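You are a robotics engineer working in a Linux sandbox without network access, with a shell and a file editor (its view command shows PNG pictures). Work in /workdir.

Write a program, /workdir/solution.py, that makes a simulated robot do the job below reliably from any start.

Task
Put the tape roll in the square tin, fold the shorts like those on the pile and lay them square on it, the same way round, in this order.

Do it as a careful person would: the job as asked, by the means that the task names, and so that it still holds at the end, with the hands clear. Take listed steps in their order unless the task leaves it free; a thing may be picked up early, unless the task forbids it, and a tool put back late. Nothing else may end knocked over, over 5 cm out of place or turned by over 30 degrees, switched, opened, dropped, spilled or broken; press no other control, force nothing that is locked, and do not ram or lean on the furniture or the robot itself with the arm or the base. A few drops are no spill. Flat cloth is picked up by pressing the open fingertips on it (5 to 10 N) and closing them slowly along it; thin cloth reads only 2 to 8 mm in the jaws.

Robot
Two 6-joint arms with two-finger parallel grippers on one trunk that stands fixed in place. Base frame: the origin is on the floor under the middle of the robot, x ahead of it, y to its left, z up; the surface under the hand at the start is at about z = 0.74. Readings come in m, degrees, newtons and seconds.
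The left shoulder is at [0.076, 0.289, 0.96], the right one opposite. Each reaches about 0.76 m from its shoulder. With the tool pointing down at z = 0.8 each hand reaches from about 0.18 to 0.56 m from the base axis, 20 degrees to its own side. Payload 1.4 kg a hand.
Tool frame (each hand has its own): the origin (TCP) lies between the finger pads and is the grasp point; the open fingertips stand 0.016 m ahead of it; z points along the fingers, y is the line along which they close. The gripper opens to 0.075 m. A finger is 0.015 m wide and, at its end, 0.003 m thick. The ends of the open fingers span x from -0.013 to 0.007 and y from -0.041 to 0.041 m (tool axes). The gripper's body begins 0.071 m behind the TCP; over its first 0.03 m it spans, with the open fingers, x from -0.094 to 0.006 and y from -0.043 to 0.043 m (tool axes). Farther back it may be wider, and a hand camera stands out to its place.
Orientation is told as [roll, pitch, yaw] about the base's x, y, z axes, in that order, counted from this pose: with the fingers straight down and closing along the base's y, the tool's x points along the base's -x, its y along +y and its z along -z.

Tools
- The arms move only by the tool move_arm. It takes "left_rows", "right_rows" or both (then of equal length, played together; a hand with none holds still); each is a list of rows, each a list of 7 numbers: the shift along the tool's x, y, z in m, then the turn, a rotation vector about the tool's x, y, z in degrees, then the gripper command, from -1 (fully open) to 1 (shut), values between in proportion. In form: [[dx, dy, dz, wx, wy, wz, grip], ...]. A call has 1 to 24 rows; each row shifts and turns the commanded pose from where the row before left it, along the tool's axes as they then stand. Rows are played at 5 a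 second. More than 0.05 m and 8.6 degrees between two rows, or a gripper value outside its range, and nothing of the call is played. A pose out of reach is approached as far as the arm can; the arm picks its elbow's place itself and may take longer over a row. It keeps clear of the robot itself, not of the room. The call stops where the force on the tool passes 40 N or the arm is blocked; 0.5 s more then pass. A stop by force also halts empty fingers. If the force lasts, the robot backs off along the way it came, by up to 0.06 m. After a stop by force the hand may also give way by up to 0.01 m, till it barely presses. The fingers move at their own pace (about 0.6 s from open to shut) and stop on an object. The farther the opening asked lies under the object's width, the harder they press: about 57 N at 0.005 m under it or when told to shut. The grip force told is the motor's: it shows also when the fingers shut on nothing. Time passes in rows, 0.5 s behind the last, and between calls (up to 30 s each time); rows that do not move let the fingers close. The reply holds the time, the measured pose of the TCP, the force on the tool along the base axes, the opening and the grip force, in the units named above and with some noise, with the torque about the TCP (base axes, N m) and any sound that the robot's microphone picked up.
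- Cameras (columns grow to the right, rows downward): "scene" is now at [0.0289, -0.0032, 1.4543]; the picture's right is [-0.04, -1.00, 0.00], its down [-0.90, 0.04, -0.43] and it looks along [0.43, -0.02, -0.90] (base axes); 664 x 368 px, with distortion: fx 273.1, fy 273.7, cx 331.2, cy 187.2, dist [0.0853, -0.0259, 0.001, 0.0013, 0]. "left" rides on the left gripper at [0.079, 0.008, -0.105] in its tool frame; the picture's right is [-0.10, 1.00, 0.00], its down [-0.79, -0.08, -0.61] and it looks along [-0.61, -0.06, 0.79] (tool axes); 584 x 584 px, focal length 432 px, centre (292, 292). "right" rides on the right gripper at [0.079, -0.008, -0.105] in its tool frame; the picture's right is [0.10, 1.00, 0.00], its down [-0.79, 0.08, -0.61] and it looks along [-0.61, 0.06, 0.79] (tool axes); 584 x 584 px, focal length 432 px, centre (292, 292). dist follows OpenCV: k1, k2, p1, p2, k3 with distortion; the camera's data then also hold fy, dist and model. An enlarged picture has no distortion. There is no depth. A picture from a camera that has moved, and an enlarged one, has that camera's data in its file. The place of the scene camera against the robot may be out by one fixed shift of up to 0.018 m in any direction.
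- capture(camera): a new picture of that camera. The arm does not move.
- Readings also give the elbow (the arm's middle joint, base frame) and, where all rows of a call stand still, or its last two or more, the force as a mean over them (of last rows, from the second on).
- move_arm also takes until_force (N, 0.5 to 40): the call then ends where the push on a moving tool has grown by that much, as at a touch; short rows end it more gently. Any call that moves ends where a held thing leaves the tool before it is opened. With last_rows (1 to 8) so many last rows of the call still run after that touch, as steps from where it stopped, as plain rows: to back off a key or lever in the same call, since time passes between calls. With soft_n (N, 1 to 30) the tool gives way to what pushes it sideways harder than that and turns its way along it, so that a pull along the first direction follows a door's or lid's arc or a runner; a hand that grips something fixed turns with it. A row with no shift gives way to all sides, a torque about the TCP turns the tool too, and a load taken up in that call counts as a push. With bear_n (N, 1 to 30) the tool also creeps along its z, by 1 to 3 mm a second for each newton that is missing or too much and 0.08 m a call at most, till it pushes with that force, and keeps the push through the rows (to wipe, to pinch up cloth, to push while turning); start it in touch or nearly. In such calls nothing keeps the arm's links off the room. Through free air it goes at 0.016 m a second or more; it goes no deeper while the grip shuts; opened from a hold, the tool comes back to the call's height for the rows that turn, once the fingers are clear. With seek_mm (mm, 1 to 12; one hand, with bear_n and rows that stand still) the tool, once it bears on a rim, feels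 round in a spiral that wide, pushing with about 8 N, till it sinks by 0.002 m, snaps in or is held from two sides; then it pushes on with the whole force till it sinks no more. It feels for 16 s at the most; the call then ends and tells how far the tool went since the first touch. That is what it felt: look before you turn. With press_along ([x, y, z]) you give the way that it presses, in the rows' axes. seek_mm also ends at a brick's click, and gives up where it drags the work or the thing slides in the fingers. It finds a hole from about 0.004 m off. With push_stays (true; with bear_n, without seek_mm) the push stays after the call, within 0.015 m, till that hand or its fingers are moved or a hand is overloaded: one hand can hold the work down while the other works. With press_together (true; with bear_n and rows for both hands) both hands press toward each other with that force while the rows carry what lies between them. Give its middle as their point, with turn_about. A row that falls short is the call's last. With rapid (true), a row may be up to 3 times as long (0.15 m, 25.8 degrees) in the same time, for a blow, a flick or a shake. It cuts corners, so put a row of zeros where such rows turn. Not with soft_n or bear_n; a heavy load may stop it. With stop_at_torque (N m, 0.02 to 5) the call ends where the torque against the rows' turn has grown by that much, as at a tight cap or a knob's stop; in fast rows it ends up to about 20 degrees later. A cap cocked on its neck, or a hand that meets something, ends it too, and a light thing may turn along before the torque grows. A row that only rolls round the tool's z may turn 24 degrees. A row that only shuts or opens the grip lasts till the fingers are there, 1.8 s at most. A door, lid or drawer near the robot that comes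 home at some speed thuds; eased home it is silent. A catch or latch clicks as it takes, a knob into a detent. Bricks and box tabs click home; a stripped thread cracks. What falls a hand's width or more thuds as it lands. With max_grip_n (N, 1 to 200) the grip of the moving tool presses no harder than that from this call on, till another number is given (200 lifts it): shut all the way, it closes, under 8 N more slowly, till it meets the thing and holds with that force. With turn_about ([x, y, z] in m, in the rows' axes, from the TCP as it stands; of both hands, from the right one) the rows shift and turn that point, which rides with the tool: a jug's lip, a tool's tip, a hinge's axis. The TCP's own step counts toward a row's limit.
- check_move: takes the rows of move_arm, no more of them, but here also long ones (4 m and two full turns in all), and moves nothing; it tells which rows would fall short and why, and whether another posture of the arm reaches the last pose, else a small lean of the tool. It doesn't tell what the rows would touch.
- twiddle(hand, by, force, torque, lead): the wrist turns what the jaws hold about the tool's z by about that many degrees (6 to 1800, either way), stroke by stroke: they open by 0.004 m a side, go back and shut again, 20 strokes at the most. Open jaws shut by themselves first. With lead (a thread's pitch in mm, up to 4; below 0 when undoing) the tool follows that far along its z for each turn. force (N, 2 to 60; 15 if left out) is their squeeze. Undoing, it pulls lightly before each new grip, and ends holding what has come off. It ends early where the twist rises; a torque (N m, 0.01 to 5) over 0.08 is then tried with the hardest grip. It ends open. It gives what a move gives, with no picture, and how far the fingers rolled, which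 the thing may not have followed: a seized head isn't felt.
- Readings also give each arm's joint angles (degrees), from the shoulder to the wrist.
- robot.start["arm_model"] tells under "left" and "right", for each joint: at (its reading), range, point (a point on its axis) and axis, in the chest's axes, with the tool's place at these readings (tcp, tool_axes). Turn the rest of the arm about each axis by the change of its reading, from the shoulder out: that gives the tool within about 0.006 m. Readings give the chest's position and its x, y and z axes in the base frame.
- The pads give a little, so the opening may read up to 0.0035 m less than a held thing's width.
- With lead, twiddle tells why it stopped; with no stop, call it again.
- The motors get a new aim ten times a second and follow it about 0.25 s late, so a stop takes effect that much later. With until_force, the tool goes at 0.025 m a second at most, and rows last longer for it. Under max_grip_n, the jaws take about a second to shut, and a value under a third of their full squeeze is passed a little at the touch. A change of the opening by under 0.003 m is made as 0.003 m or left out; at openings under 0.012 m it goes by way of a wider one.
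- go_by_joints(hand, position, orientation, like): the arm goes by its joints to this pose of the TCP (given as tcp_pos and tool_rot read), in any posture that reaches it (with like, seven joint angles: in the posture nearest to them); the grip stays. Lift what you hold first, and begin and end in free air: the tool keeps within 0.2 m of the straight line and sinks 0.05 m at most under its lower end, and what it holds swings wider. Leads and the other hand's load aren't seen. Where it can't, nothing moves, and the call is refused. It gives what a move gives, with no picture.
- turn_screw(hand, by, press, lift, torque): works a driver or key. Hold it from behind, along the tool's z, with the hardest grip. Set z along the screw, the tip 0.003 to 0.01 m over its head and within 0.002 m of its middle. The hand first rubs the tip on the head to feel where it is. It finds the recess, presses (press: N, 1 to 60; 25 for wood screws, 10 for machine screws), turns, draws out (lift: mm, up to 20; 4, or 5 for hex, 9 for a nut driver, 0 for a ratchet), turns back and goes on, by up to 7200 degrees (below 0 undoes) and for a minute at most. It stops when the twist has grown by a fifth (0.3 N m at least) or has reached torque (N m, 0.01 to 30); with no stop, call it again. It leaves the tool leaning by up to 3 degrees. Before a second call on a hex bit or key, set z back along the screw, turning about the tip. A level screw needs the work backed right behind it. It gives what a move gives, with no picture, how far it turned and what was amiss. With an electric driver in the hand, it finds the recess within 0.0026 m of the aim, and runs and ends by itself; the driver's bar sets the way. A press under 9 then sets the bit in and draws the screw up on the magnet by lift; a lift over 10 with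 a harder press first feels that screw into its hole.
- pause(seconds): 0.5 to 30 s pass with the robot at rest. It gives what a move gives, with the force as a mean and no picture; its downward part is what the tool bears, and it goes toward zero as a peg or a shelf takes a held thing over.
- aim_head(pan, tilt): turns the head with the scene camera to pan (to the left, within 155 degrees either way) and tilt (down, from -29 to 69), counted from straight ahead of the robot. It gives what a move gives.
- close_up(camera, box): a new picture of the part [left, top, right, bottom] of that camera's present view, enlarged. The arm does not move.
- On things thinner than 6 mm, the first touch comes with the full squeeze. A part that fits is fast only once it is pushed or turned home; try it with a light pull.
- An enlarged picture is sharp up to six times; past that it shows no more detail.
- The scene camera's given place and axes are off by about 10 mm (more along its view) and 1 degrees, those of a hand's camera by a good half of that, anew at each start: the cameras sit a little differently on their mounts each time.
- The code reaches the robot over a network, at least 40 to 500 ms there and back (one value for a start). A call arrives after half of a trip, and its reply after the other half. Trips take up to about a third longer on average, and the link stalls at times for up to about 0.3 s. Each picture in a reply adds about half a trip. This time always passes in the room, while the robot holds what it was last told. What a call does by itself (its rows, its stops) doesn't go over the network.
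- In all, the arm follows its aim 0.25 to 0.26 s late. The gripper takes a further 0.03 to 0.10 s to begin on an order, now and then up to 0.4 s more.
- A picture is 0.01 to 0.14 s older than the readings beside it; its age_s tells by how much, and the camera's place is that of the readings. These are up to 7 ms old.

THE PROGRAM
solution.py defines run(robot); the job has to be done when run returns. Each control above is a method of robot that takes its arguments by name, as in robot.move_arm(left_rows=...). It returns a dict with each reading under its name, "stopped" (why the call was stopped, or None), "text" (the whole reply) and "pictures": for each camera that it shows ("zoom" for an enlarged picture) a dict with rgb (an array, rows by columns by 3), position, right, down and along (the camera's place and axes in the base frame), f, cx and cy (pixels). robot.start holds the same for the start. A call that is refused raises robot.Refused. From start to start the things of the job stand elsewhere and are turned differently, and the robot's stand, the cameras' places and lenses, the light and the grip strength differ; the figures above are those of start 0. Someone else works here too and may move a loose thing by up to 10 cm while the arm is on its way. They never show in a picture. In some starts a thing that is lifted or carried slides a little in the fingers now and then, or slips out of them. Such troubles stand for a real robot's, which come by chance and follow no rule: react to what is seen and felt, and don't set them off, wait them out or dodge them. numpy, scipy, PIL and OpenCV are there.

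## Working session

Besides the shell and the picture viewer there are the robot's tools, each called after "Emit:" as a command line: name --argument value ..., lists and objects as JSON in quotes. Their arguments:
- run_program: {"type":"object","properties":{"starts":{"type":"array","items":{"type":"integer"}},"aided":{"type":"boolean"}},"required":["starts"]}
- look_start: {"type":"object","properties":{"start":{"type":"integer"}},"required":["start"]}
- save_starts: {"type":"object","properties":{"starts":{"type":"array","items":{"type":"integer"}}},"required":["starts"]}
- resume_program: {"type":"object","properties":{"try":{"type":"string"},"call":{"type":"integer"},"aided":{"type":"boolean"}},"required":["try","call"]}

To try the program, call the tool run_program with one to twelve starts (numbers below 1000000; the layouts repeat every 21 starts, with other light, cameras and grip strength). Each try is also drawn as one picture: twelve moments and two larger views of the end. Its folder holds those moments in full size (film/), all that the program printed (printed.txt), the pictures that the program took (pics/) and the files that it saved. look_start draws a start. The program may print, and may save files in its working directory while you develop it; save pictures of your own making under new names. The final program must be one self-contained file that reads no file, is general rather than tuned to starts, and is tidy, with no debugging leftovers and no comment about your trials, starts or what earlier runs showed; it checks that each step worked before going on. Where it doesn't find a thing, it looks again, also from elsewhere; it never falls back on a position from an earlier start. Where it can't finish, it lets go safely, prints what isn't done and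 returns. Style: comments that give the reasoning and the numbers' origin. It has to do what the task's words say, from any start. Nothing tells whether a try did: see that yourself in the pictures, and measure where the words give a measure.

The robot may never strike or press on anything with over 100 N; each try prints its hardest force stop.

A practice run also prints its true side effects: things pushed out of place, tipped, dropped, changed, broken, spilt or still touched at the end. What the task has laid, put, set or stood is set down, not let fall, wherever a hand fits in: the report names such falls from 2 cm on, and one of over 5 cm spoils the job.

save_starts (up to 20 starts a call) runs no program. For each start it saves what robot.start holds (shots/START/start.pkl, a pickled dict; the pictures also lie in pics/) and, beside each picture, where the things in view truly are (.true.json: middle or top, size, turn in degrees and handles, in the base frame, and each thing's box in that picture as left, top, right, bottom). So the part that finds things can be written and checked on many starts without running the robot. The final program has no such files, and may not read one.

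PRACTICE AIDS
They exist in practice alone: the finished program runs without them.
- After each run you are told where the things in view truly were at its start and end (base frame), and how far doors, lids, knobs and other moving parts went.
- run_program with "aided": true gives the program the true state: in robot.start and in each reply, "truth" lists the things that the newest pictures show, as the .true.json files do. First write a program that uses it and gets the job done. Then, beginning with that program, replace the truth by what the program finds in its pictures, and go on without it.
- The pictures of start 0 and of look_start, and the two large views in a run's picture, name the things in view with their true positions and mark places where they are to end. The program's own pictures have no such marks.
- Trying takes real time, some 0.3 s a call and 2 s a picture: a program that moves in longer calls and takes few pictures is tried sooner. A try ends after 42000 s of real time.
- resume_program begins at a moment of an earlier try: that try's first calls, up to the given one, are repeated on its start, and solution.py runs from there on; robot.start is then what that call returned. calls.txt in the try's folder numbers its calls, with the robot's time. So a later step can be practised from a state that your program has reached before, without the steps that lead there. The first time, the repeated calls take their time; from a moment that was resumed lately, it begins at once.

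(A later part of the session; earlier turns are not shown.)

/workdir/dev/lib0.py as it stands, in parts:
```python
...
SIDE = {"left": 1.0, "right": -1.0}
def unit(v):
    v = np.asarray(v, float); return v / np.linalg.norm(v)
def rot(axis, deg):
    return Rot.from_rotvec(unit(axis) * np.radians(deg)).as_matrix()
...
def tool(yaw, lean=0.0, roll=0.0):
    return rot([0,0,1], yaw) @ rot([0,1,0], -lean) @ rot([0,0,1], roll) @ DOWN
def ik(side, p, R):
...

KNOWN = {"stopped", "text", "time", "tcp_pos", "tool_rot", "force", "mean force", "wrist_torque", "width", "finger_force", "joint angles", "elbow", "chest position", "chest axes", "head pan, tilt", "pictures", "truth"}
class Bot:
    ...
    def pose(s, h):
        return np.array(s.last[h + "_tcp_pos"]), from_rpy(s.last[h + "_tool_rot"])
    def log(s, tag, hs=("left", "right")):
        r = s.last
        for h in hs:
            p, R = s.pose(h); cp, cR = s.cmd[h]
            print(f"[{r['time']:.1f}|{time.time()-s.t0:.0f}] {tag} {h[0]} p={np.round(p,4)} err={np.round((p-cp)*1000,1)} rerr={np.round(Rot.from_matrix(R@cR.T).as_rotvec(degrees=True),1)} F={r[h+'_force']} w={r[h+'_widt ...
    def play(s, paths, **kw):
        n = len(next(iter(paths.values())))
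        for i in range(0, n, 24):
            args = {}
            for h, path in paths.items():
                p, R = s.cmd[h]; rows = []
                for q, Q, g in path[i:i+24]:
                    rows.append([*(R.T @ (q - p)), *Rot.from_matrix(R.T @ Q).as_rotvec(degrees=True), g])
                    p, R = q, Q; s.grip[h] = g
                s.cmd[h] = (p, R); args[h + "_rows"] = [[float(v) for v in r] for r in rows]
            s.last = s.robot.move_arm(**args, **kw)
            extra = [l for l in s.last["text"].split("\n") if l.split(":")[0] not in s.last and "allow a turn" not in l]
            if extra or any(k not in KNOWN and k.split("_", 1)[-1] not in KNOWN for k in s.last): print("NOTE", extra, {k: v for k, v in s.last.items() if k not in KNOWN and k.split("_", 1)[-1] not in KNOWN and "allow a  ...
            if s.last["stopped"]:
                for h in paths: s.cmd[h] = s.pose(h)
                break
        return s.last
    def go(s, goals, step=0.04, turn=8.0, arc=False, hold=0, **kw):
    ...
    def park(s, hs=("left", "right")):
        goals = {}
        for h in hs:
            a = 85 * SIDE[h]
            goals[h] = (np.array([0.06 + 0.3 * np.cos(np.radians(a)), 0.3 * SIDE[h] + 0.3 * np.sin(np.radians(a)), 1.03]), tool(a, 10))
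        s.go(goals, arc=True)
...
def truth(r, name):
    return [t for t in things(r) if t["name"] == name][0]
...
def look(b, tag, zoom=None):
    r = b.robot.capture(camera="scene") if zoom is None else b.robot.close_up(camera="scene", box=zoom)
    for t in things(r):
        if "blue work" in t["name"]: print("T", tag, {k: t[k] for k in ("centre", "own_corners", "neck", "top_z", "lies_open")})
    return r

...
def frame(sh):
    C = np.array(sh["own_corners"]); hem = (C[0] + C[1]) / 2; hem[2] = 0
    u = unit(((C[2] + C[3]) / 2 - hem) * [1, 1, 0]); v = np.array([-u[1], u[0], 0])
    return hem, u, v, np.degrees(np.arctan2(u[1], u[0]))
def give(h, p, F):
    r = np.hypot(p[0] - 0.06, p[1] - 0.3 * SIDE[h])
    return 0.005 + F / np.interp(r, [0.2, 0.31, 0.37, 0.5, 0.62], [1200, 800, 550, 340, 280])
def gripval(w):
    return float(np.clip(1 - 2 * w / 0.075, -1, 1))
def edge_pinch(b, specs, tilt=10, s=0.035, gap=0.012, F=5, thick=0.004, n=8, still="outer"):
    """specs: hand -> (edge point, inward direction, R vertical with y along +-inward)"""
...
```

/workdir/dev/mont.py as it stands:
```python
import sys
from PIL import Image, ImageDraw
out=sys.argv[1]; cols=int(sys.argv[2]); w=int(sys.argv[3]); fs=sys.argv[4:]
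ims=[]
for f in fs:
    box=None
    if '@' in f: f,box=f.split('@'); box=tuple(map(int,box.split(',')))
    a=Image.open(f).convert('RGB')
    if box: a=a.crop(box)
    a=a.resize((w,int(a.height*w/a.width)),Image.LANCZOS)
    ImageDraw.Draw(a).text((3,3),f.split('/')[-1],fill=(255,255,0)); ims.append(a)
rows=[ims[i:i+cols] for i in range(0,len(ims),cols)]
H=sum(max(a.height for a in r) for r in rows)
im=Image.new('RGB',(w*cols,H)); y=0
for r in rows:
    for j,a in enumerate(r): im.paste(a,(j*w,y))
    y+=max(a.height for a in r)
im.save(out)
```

Emit:
run_program --starts '[1]' --aided true

```text
start 1: the program ran to its end; ended at 4 s after 2 calls; force stops 0; side effects: none; picture: runs/007_start1/film.png
truly, at the start (base frame, m): tape roll middle [0.308, -0.116, 0.749], turned 5.0 degrees; tin top [0.36, -0.309, 0.744], turned -92.0 degrees; blue work shorts middle [0.507, 0.245, 0.743], its own corners (two of the hem, then the upper outer ends) [[0.283, 0.572, 0.747], [0.256, -0.061, 0.746], [0.74, 0.037, 0.747], [0.756, 0.429, 0.751]], the middle of its top edge [0.749, 0.235, 0.742], 100% lying open; square tin middle [0.36, -0.309, 0.755], turned -92.0 degrees; folded work shorts middle [0.621, -0.229, 0.764], turned -90.0 degrees
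truly, at the end (base frame, m): tape roll middle [0.308, -0.116, 0.749], turned 5.0 degrees; blue work shorts middle [0.507, 0.245, 0.743], its own corners (two of the hem, then the upper outer ends) [[0.283, 0.572, 0.747], [0.256, -0.061, 0.746], [0.74, 0.037, 0.747], [0.756, 0.429, 0.751]], the middle of its top edge [0.749, 0.235, 0.742], 100% lying open; folded work shorts middle [0.621, -0.229, 0.764], turned -90.0 degrees; folded work shorts middle [0.614, -0.242, 0.748], turned -93.0 degrees; square tin middle [0.36, -0.309, 0.755], turned -92.0 degrees
NOTE [] {'right hand out of reach, approached as far as the arm can': "row 8 (row 8: the arm can't take that pose from this posture; short by 0.028 m and 3.0 degrees)"}
[3.5|2] x l p=[0.3641 0.3994 0.8314] err=[-15.6 -71.2  31.4] rerr=[ 0.3 -0.  -3.3] F=[-1.6, -1.1, 0.9] w=0.075 ff=0.0 stop=None
[3.5|2] x r p=[0.478  0.0096 0.854 ] err=[-82.2 -42.   54. ] rerr=[ -1.4   4.  -10. ] F=[-2.7, -1.8, 0.3] w=0.075 ff=0.1 stop=None
time: 3.5
left_tcp_pos: [0.3641, 0.3994, 0.8314]
left_tool_rot: [0.3, -0.1, 14.0]
left_force: [-1.6, -1.1, 0.9]
left_wrist_torque: [-0.06, 0.06, -0.02]
left_width: 0.075
left_finger_force: 0.0
left_joint angles: [-17.5, 27.7, 0.0, 105.0, 47.2, 90.3, -3.4]
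left_elbow: [0.1959, 0.3431, 1.194]
right_tcp_pos: [0.478, 0.0096, 0.854]
right_tool_rot: [1.0, -10.9, 27.1]
right_force: [-2.7, -1.8, 0.3]
right_wrist_torque: [0.04, -0.03, -0.04]
right_width: 0.075
right_finger_force: 0.1
right_joint angles: [36.0, 72.8, 0.0, 17.2, 79.1, 90.6, 8.7]
right_elbow: [0.2801, -0.14, 1.0379]
right hand out of reach, approached as far as the arm can: row 8 (row 8: the arm can't take that pose from this posture; short by 0.028 m and 3.0 degrees)
left joints allow a turn about the tool's z of: [120.0, -120.0]
right joints allow a turn about the tool's z of: [110.0, -130.0]
chest position: [0.0001, 0.0, 0.96]
chest axes: [[1.0, 0.0, 0.0], [0.0, 1.0, 0.0], [0.0, 0.0, 1.0]]
head pan, tilt: [8.1, 60.0]
```

```bash
cd /workdir/dev; python3 - <<'EOF'
s=open('lib0.py').read()
s=s.replace('''            args = {}
''','''            args = {}
            for h, path in paths.items():
                for q, Q, g in path[i:i+24]:
                    if not ok(h, q, Q, 0.514): print("UNREACHABLE", h, q, ik(h, q, Q)); raise SystemExit
''')
s+='''
def ok(h, p, R, Lmax=0.50):
    q, L = ik(h, p, R)
    return L <= Lmax and abs(q[3]) < 86 and abs(q[4]) < 86 and abs(q[5]) < 116 and q[2] < 172 and -85 < q[1] < 116
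def leaned(h, p, R0, least=0.0):
    er = unit([p[0] - 0.06, p[1] - 0.3 * SIDE[h], 0]); ax = np.cross(er, Z)
    for a in np.arange(least, 100, 1.0):
        R = rot(ax, a) @ R0
        if ok(h, p, R, 0.495): return R
    print("no lean", h, p); return R0
'''
open('lib0.py','w').write(s)
EOF
cat > p5.py <<'EOF'

def run(robot):
    b = Bot(robot)
    robot.aim_head(pan=8, tilt=60)
    hem, u, v, psi = frame(truth(robot.start, "blue work shorts"))
    pl = hem + 0.08 * u + 0.22 * v; pr = hem + 0.27 * u - 0.21 * v
    P = {"left": pl, "right": pr}; Rs = {"left": tool(psi + 20, 0), "right": tool(40, 28)}
    b.go({h: (P[h] + 0.80 * Z, Rs[h]) for h in P})
    zz = {h: 0.757 - give(h, P[h], 3) for h in P}
    b.go({h: (P[h] + zz[h] * Z, Rs[h]) for h in P}, step=0.02); b.log("press")
    c = (pl + pr) / 2
    paths = {h: [(c + rot(Z, -a) @ (P[h] - c) + zz[h] * Z, rot(Z, -a) @ Rs[h], -1.0) for a in np.linspace(3, 36, 12)] for h in P}
    b.play(paths); b.log("turned")
    look(b, "turned")
    b.go({h: (b.cmd[h][0] + 0.1 * Z, b.cmd[h][1]) for h in P})
    b.park()
    look(b, "end", [130, 50, 450, 290])
EOF
cat lib0.py p5.py > ../solution.py
```

```text
(no output)
```

Emit:
run_program --starts '[1]' --aided true

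```text
start 1: the program ran to its end; ended at 16 s after 8 calls; force stops 0; side effects: none; picture: runs/008_start1/film.png
truly, at the start (base frame, m): tape roll middle [0.308, -0.116, 0.749], turned 5.0 degrees; tin top [0.36, -0.309, 0.744], turned -92.0 degrees; blue work shorts middle [0.507, 0.245, 0.743], its own corners (two of the hem, then the upper outer ends) [[0.283, 0.572, 0.747], [0.256, -0.061, 0.746], [0.74, 0.037, 0.747], [0.756, 0.429, 0.751]], the middle of its top edge [0.749, 0.235, 0.742], 100% lying open; square tin middle [0.36, -0.309, 0.755], turned -92.0 degrees; folded work shorts middle [0.621, -0.229, 0.764], turned -90.0 degrees
truly, at the end (base frame, m): tape roll middle [0.308, -0.116, 0.749], turned 5.0 degrees; tin top [0.36, -0.309, 0.744], turned -92.0 degrees; blue work shorts middle [0.5, 0.228, 0.745], its own corners (two of the hem, then the upper outer ends) [[0.447, 0.59, 0.768], [0.252, -0.061, 0.744], [0.628, -0.03, 0.745], [0.772, 0.336, 0.752]], the middle of its top edge [0.702, 0.155, 0.742], 88% lying open
[5.3|7] press l p=[0.3628 0.4748 0.7591] err=[ 3.1  3.3 11.7] rerr=[ 0.6 -0.5  0.1] F=[-1.8, -1.4, 6.5] w=0.0749 ff=0.1 stop=None
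[5.3|7] press r p=[0.5339 0.0375 0.7657] err=[ 4.6  4.5 23.6] rerr=[ 1.  -1.2 -0.3] F=[-2.3, -1.3, 6.8] w=0.075 ff=0.2 stop=None
[8.4|33] turned l p=[0.4915 0.4815 0.7593] err=[-13.3   2.   11.9] rerr=[0.1 2.3 0.6] F=[-2.2, 0.4, 3.7] w=0.075 ff=0.1 stop=None
[8.4|33] turned r p=[0.4182 0.0401 0.7661] err=[33.9 15.  24. ] rerr=[ 3.8 -7.  -0.7] F=[5.2, 2.3, 3.3] w=0.0749 ff=0.0 stop=None
T turned {'centre': [0.502, 0.228, 0.745], 'own_corners': [[0.438, 0.568, 0.776], [0.257, -0.062, 0.745], [0.63, -0.029, 0.744], [0.772, 0.338, 0.752]], 'neck': [0.703, 0.157, 0.742], 'top_z': 0.782, 'lies_open': 0.87}
T end {'centre': [0.5, 0.228, 0.745], 'own_corners': [[0.447, 0.59, 0.768], [0.252, -0.061, 0.744], [0.628, -0.03, 0.745], [0.772, 0.336, 0.752]], 'neck': [0.702, 0.155, 0.742], 'top_z': 0.774, 'lies_open': 0.88}
```

```bash
cd /workdir; P=runs/008_start1/pics; python3 dev/mont.py z.png 2 700 $(ls $P/*scene.png | tail -n 1)@130,50,450,290 $P/*zoom.png
```

```text
(no output)
```

View /workdir/z.png

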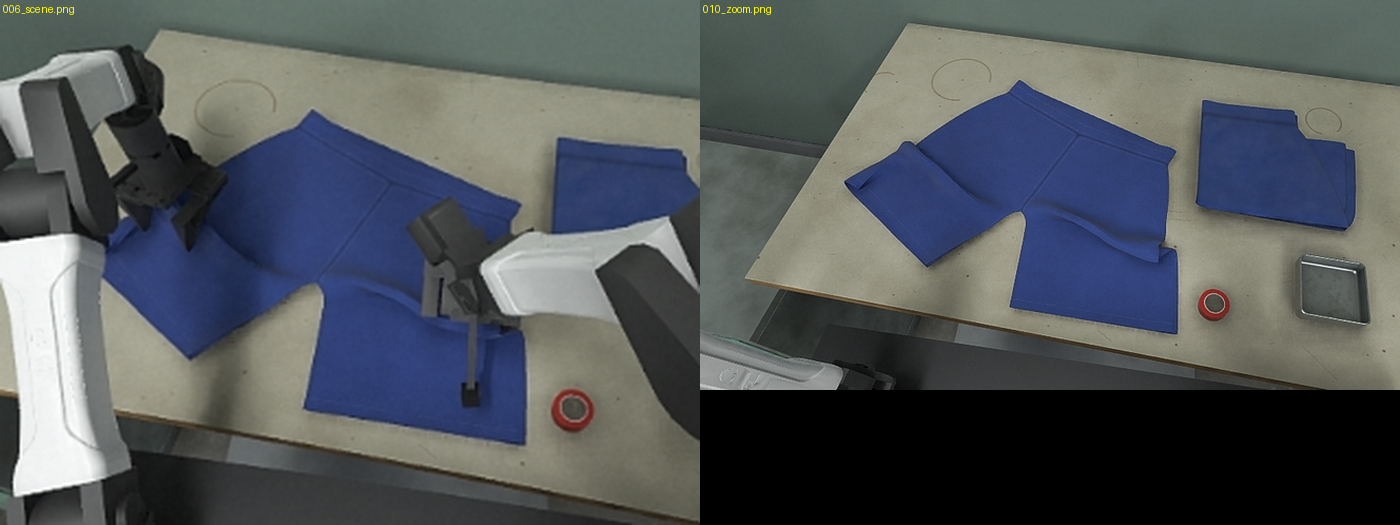

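```bash
cd /workdir/dev; cat > p6.py <<'EOF'

def run(robot):
    b = Bot(robot)
    robot.aim_head(pan=8, tilt=60)
    hem, u, v, psi = frame(truth(robot.start, "blue work shorts"))
    b.go({"right": (np.array([0.36, -0.42, 0.92]), tool(60, 30))}, arc=True)
    e = hem + 0.035 * u + 0.314 * v
    R0 = tool(psi)
    b.go({"left": (e + 0.85 * Z, R0)})
    edge_pinch(b, {"left": (e, -v, R0)}, tilt=10, s=0.035, gap=0.012, still="both")
    robot.capture(camera="left")
    p, R = b.cmd["left"]
    c = hem + 0.035 * u + 0.755 * Z
    rad = 0.285
    b.go({"left": (c + rad * v + 0.03 * Z, R)}); b.log("lift", ["left"])
    robot.capture(camera="left")
    path = []
    for a in np.radians(np.linspace(12, 174, 22)):
        path.append((c + rad * np.cos(a) * v + 0.9 * rad * np.sin(a) * Z, leaned("left", c + rad * np.cos(a) * v + 0.9 * rad * np.sin(a) * Z, R0), 1.0))
    b.play({"left": path[:11]}); look(b, "top"); robot.capture(camera="right")
    b.play({"left": path[11:]}); b.log("over", ["left"]); look(b, "over"); robot.capture(camera="left"); robot.capture(camera="right")
    p, R = b.cmd["left"]
    b.go({"left": (np.array([p[0], p[1], 0.772]), R)})
    b.go({"left": (*b.cmd["left"], -1.0)}, hold=1); robot.capture(camera="left")
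    b.go({"left": (b.cmd["left"][0] + 0.12 * Z, R)}); robot.capture(camera="left")
    b.park()
    look(b, "end", [130, 50, 450, 290])
EOF
cat lib0.py p6.py > ../solution.py; python3 -c "import mujoco; print(mujoco.__version__)"
```

```text
3.10.0
```

Emit:
run_program --starts '[1]' --aided true

```text
start 1: the program crashed; ended at 20 s after 10 calls; force stops 0; side effects: none; picture: runs/009_start1/film.png
truly, at the start (base frame, m): tape roll middle [0.308, -0.116, 0.749], turned 5.0 degrees; tin top [0.36, -0.309, 0.744], turned -92.0 degrees; blue work shorts middle [0.507, 0.245, 0.743], its own corners (two of the hem, then the upper outer ends) [[0.283, 0.572, 0.747], [0.256, -0.061, 0.746], [0.74, 0.037, 0.747], [0.756, 0.429, 0.751]], the middle of its top edge [0.749, 0.235, 0.742], 100% lying open; square tin middle [0.36, -0.309, 0.755], turned -92.0 degrees; folded work shorts middle [0.621, -0.229, 0.764], turned -90.0 degrees
truly, at the end (base frame, m): tape roll middle [0.308, -0.116, 0.749], turned 5.0 degrees; tin top [0.36, -0.309, 0.744], turned -92.0 degrees; blue work shorts middle [0.507, 0.245, 0.742], its own corners (two of the hem, then the upper outer ends) [[0.282, 0.568, 0.742], [0.256, -0.062, 0.744], [0.74, 0.036, 0.745], [0.756, 0.43, 0.75]], the middle of its top edge [0.749, 0.235, 0.742], 100% lying open; square tin middle [0.36, -0.309, 0.755], turned -92.0 degrees; folded work shorts middle [0.621, -0.229, 0.764], turned -90.0 degrees; folded work shorts middle [0.614, -0.242, 0.748], turned -93.0 degrees
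[9.9|7] down l p=[0.322  0.5621 0.7618] err=[ 3.2  3.3 16.1] rerr=[ 0.8 -0.5 -0.1] F=[-2.0, -2.3, 8.7] w=0.0479 ff=0.1 stop=None
[17.5|57] shut l p=[0.3244 0.5663 0.7595] err=[ 5.6  7.5 17.8] rerr=[ 1.7 -0.9 -0.3] F=[0.2, 0.8, 7.6] w=0.0067 ff=7.4 stop=None
NOTE [] {'stopped in row 2 (left hand)': 'the held thing left the tool; the commanded pose is now the measured one'}
[19.5|69] lift l p=[0.3166 0.5423 0.7815] err=[0. 0. 0.] rerr=[0. 0. 0.] F=[0.1, 0.9, -0.2] w=0.0 ff=31.1 stop=stopped in row 2 (left hand): the held thing left the tool; the commanded pose is now the measured one
Traceback (most recent call last):
  File "solution.py", line 181, in run
    b.play({"left": path[:11]}); look(b, "top"); robot.capture(camera="right")
    ~~~~~~^^^^^^^^^^^^^^^^^^^^^
  File "solution.py", line 64, in play
    s.last = s.robot.move_arm(**args, **kw)
             ~~~~~~~~~~~~~~~~^^^^^^^^^^^^^^
Refused: row 1 steps farther than a row can; nothing moved
```

```bash
cd /workdir; P=runs/009_start1/pics; python3 dev/mont.py z.png 2 584 $(ls $P/*left.png | tail -n 2)
```

```text
(no output)
```

View /workdir/z.png

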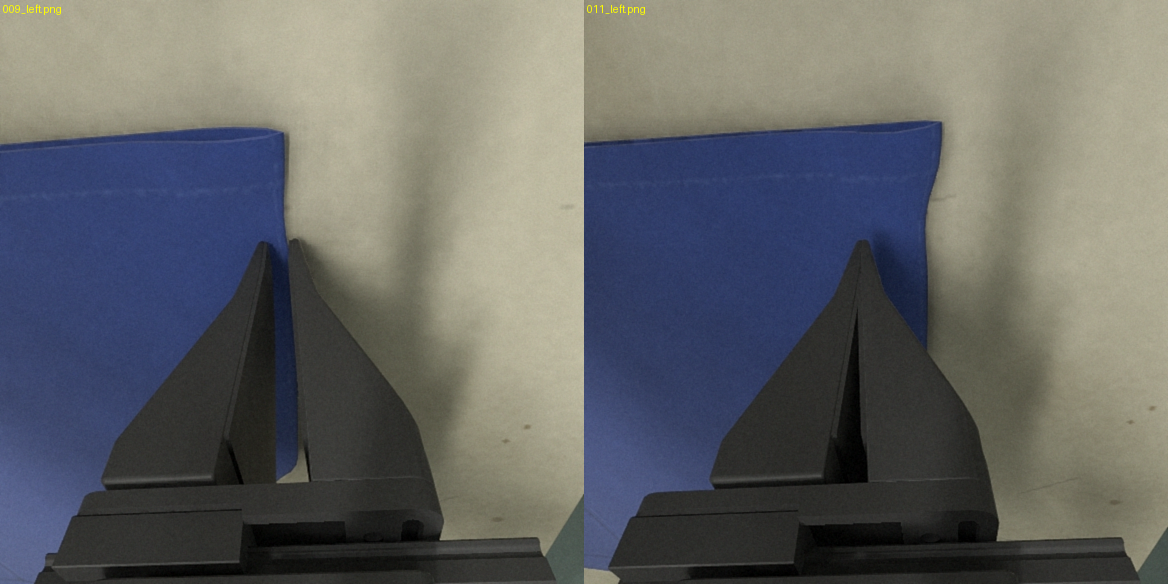

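```bash
cd /workdir/dev; cat >> lib0.py <<'EOF'

def epinch(b, specs):
    """specs: hand -> dict(e, d, R0, tilt, s, gap, F, move, n); move = how far the outer finger travels inward"""
    paths = {}; pre = {}; dn = {}
    n = max(sp.get("n", 8) for sp in specs.values())
    for h, sp in specs.items():
        e, d, R0, tilt, s, gap, F = (sp[k] for k in ("e", "d", "R0", "tilt", "s", "gap", "F"))
        w0 = min(0.075, (s + gap) / np.cos(np.radians(tilt)))
        R = rot(np.cross(d, Z), tilt) @ R0
        y = R[:, 1] * np.sign(R[:, 1] @ d)
        dz = give(h, e, F)
        def tcp(outer, w): return outer + y * (w / 2 + 0.002) - 0.016 * R[:, 2]
        o0 = np.array([e[0], e[1], sp.get("z", 0.741)]) - gap * d
        pre[h] = (tcp(o0, w0) + 0.03 * Z, R, gripval(w0)); dn[h] = (tcp(o0, w0) - dz * Z, R)
        path = []; slide = sp.get("slide", 0.0); m = 4 if any(q.get("slide") for q in specs.values()) else 0
        for t in np.arange(1, m + 1) / max(m, 1):
            path.append((tcp(o0 + slide * t * d, w0) - dz * Z, R, gripval(w0)))
        for i, t in enumerate(np.arange(1, n + 1) / n):
            w = w0 * (1 - t)
            path.append((tcp(o0 + (slide + sp["move"] * t) * d, w) - dz * Z + 0.0005 * (i % 2) * Z, R, gripval(w)))
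        paths[h] = path + [path[-1]]
    b.go(pre); b.go(dn, step=0.025); b.log("down", specs)
    b.play(paths); b.log("shut", specs)
def updown(b, hs, dz=0.06):
    base = {h: (np.array([*b.cmd[h][0][:2], b.pose(h)[0][2]]), b.cmd[h][1]) for h in hs}
    b.go({h: (base[h][0] + dz * Z, base[h][1]) for h in hs}); b.log("lift", hs)
    if b.last["stopped"]: b.go({h: (base[h][0] + dz * Z, base[h][1]) for h in hs}); b.log("lift", hs)
    for h in hs: b.robot.capture(camera=h)
    b.go({h: (base[h][0] + dz * Z + 0.001 * Z, base[h][1], -1.0) for h in hs})
EOF
cat > p7.py <<'EOF'

def run(robot):
    b = Bot(robot)
    hem, u, v, psi = frame(truth(robot.start, "blue work shorts"))
    RL, RR = tool(psi - 90), tool(psi + 90)
    def trial(L, Rr):
        sp = {"left": L, "right": Rr}
        b.go({h: (np.array([*sp[h]["e"][:2], 0.85]), sp[h]["R0"]) for h in sp})
        epinch(b, sp); updown(b, list(sp))
    trial(dict(e=hem + 0.24 * v, d=u, R0=RL, tilt=0, s=0.055, gap=0.02, F=7, move=0.0375),
          dict(e=hem - 0.24 * v, d=u, R0=RR, tilt=4, s=0.055, gap=0.02, F=7, move=0.075))
    trial(dict(e=hem + 0.12 * v, d=u, R0=RL, tilt=0, s=0.04, gap=0.01, F=7, move=0.0),
          dict(e=hem - 0.17 * v, d=u, R0=RR, tilt=0, s=0.085, gap=-0.01, F=7, move=0.0375))
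    trial(dict(e=hem + 0.19 * v, d=u, R0=RL, tilt=25, s=0.055, gap=0.015, F=2, move=0.02, slide=0.04),
          dict(e=hem - 0.24 * v, d=u, R0=RR, tilt=40, s=0.055, gap=0.015, F=1, move=0.0, slide=0.05))
    look(b, "end")
EOF
cat lib0.py p7.py > ../solution.py
```

```text
(no output)
```

Emit:
run_program --starts '[0]' --aided true

```text
start 0: the program ran to its end; ended at 28 s after 25 calls; force stops 4, the hardest at 74 N; side effects: none; picture: runs/010_start0/film.png
truly, at the start (base frame, m): tape roll middle [0.384, -0.188, 0.749], turned -75.0 degrees; tin top [0.383, -0.368, 0.744], turned -93.0 degrees; blue work shorts middle [0.534, 0.186, 0.743], its own corners (two of the hem, then the upper outer ends) [[0.312, 0.514, 0.747], [0.281, -0.119, 0.746], [0.765, -0.025, 0.747], [0.784, 0.368, 0.751]], the middle of its top edge [0.776, 0.174, 0.742], 100% lying open; square tin middle [0.383, -0.368, 0.755], turned -93.0 degrees; folded work shorts middle [0.675, -0.322, 0.764], turned -88.0 degrees; folded work shorts middle [0.669, -0.332, 0.748], turned -90.0 degrees
truly, at the end (base frame, m): blue work shorts middle [0.497, 0.194, 0.745], its own corners (two of the hem, then the upper outer ends) [[0.266, 0.428, 0.741], [0.272, -0.114, 0.741], [0.742, 0.015, 0.748], [0.724, 0.388, 0.753]], the middle of its top edge [0.73, 0.205, 0.742], 92% lying open; square tin middle [0.383, -0.368, 0.755], turned -93.0 degrees
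166 0.8137] err=[ 4.5 -1.2 -2.6] rerr=[-0.1 -1.1 -0.4] F=[1.4, -0.4, -2.7] w=0.0082 ff=33.5 stop=None
[17.6|80] lift r p=[0.3349 0.0253 0.811 ] err=[-1.8  0.2 -9.1] rerr=[0.3 0.5 0.3] F=[-0.1, 1.2, -3.5] w=0.0036 ff=20.2 stop=None
NOTE [] {'stops so far': '2, the hardest at 48 N'}
NOTE [] {'stops so far': '2, the hardest at 48 N'}
NOTE [] {'stops so far': '2, the hardest at 48 N'}
NOTE [] {'stops so far': '3, the hardest at 74 N', 'stopped in row 2 (left hand)': 'the force on the tool passed its limit at 74 N (the readings are from after the stop); the commanded pose is now the measured one'}
[23.3|95] down l p=[0.324  0.3864 0.7744] err=[0. 0. 0.] rerr=[0. 0. 0.] F=[-0.9, -0.2, 2.2] w=0.0744 ff=0.0 stop=stopped in row 2 (left hand): the force on the tool passed its limit at 74 N (the readings are from after the stop); the commanded pose is now the measured one
[23.3|95] down r p=[ 0.2901 -0.0416  0.7808] err=[0. 0. 0.] rerr=[0. 0. 0.] F=[0.3, -0.2, 0.2] w=0.0746 ff=0.0 stop=stopped in row 2 (left hand): the force on the tool passed its limit at 74 N (the readings are from after the stop); the commanded pose is now the measured one
NOTE [] {'stops so far': '4, the hardest at 74 N', 'stopped in row 6 (right hand)': 'the force on the tool passed its limit at 67 N (the readings are from after the stop); the commanded pose is now the measured one'}
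[25.1|106] shut l p=[0.3527 0.3963 0.7705] err=[0. 0. 0.] rerr=[0. 0. 0.] F=[0.1, -0.3, 0.9] w=0.0564 ff=0.2 stop=stopped in row 6 (right hand): the force on the tool passed its limit at 67 N (the readings are from after the stop); the commanded pose is now the measured one
[25.1|106] shut r p=[ 0.3136 -0.0383  0.7751] err=[0. 0. 0.] rerr=[0. 0. 0.] F=[0.9, -0.7, 1.2] w=0.0658 ff=0.0 stop=stopped in row 6 (right hand): the force on the tool passed its limit at 67 N (the readings are from after the stop); the commanded pose is now the measured one
NOTE [] {'stops so far': '4, the hardest at 74 N'}
[26.1|112] lift l p=[0.3485 0.3944 0.8251] err=[-4.2 -1.9 -5.4] rerr=[-1.   0.4 -0.2] F=[1.2, -1.7, -3.1] w=0.0024 ff=57.1 stop=None
[26.1|112] lift r p=[ 0.3086 -0.0403  0.8325] err=[-5.  -2.  -2.6] rerr=[0.  0.7 0.3] F=[1.6, -0.2, -1.0] w=0.0 ff=41.4 stop=None
NOTE [] {'stops so far': '4, the hardest at 74 N'}
T end {'centre': [0.497, 0.194, 0.745], 'own_corners': [[0.266, 0.428, 0.741], [0.272, -0.114, 0.741], [0.742, 0.015, 0.748], [0.724, 0.388, 0.753]], 'neck': [0.73, 0.205, 0.742], 'top_z': 0.803, 'lies_open': 0.92}
```

```bash
cd /workdir; grep -v "NOTE \[\] {'stops so far': '[0-9], the hardest at [0-9]* N'}" runs/010_start0/printed.txt | cut -c1-200 | head -16; P=runs/010_start0/pics; python3 dev/mont.py z.png 4 440 $(ls $P/*left.png $P/*right.png | sort | tail -n +3) $(ls $P/*scene.png | tail -1)@130,50,450,290; sed -i 's/KNOWN = {"stopped",/KNOWN = {"stops so far", "stopped",/' dev/lib0.py
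```

```text
NOTE [] {'stops so far': '1, the hardest at 40 N', 'stopped in row 2 (right hand)': 'the force on the tool passed its limit at 40 N (the readings are from after the stop); the commanded pose is now th
[5.1|6] down l p=[0.3317 0.439  0.7586] err=[0. 0. 0.] rerr=[0. 0. 0.] F=[1.9, 0.3, 0.5] w=0.0749 ff=0.0 stop=stopped in row 2 (right hand): the force on the tool passed its limit at 40 N (the reading
[5.1|6] down r p=[ 0.3002 -0.0396  0.761 ] err=[0. 0. 0.] rerr=[0. 0. 0.] F=[-0.2, 0.2, 1.9] w=0.0749 ff=0.1 stop=stopped in row 2 (right hand): the force on the tool passed its limit at 40 N (the rea
[7.5|26] shut l p=[0.3533 0.4406 0.757 ] err=[24.3  4.5 12.3] rerr=[ 1.1 -5.1 -0.5] F=[1.7, -1.1, 6.7] w=0.0036 ff=57.0 stop=None
[7.5|26] shut r p=[ 0.3289 -0.0408  0.7589] err=[-10.4   4.4  16.7] rerr=[0.3 1.  0.1] F=[-6.0, -0.5, 11.0] w=0.0029 ff=44.0 stop=None
[8.5|34] lift l p=[0.3315 0.4322 0.8145] err=[ 2.5 -3.9 -2.5] rerr=[-0.6 -0.6 -0.6] F=[0.5, -1.3, -3.6] w=0.0036 ff=56.0 stop=None
[8.5|34] lift r p=[ 0.335  -0.0445  0.8123] err=[-4.3  0.7 -6.6] rerr=[ 0.1  0.8 -0.1] F=[-1.2, 0.9, -2.5] w=0.0029 ff=44.4 stop=None
NOTE [] {'stops so far': '2, the hardest at 48 N', 'stopped in row 2 (left hand)': 'the force on the tool passed its limit at 48 N (the readings are from after the stop); the commanded pose is now the
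[14.0|49] down l p=[0.3207 0.314  0.7576] err=[0. 0. 0.] rerr=[0. 0. 0.] F=[0.3, -0.7, 0.9] w=0.0499 ff=0.1 stop=stopped in row 2 (left hand): the force on the tool passed its limit at 48 N (the readi
[14.0|49] down r p=[0.3378 0.0279 0.7635] err=[0. 0. 0.] rerr=[0. 0. 0.] F=[1.7, 1.3, 1.1] w=0.0749 ff=0.0 stop=stopped in row 2 (left hand): the force on the tool passed its limit at 48 N (the readin
[16.4|71] shut l p=[0.3119 0.3162 0.7563] err=[16.9 -1.6 10.5] rerr=[ 0.3 -2.9 -0.2] F=[0.8, -2.2, 14.5] w=0.0084 ff=35.8 stop=None
[16.4|71] shut r p=[0.336  0.0294 0.7601] err=[-0.7  4.3 21.5] rerr=[ 0.9  0.2 -0.1] F=[-0.9, 1.1, 10.5] w=0.0036 ff=19.9 stop=None
[17.6|80] lift l p=[0.2995 0.3166 0.8137] err=[ 4.5 -1.2 -2.6] rerr=[-0.1 -1.1 -0.4] F=[1.4, -0.4, -2.7] w=0.0082 ff=33.5 stop=None
[17.6|80] lift r p=[0.3349 0.0253 0.811 ] err=[-1.8  0.2 -9.1] rerr=[0.3 0.5 0.3] F=[-0.1, 1.2, -3.5] w=0.0036 ff=20.2 stop=None
NOTE [] {'stops so far': '3, the hardest at 74 N', 'stopped in row 2 (left hand)': 'the force on the tool passed its limit at 74 N (the readings are from after the stop); the commanded pose is now the
[23.3|95] down l p=[0.324  0.3864 0.7744] err=[0. 0. 0.] rerr=[0. 0. 0.] F=[-0.9, -0.2, 2.2] w=0.0744 ff=0.0 stop=stopped in row 2 (left hand): the force on the tool passed its limit at 74 N (the read
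```

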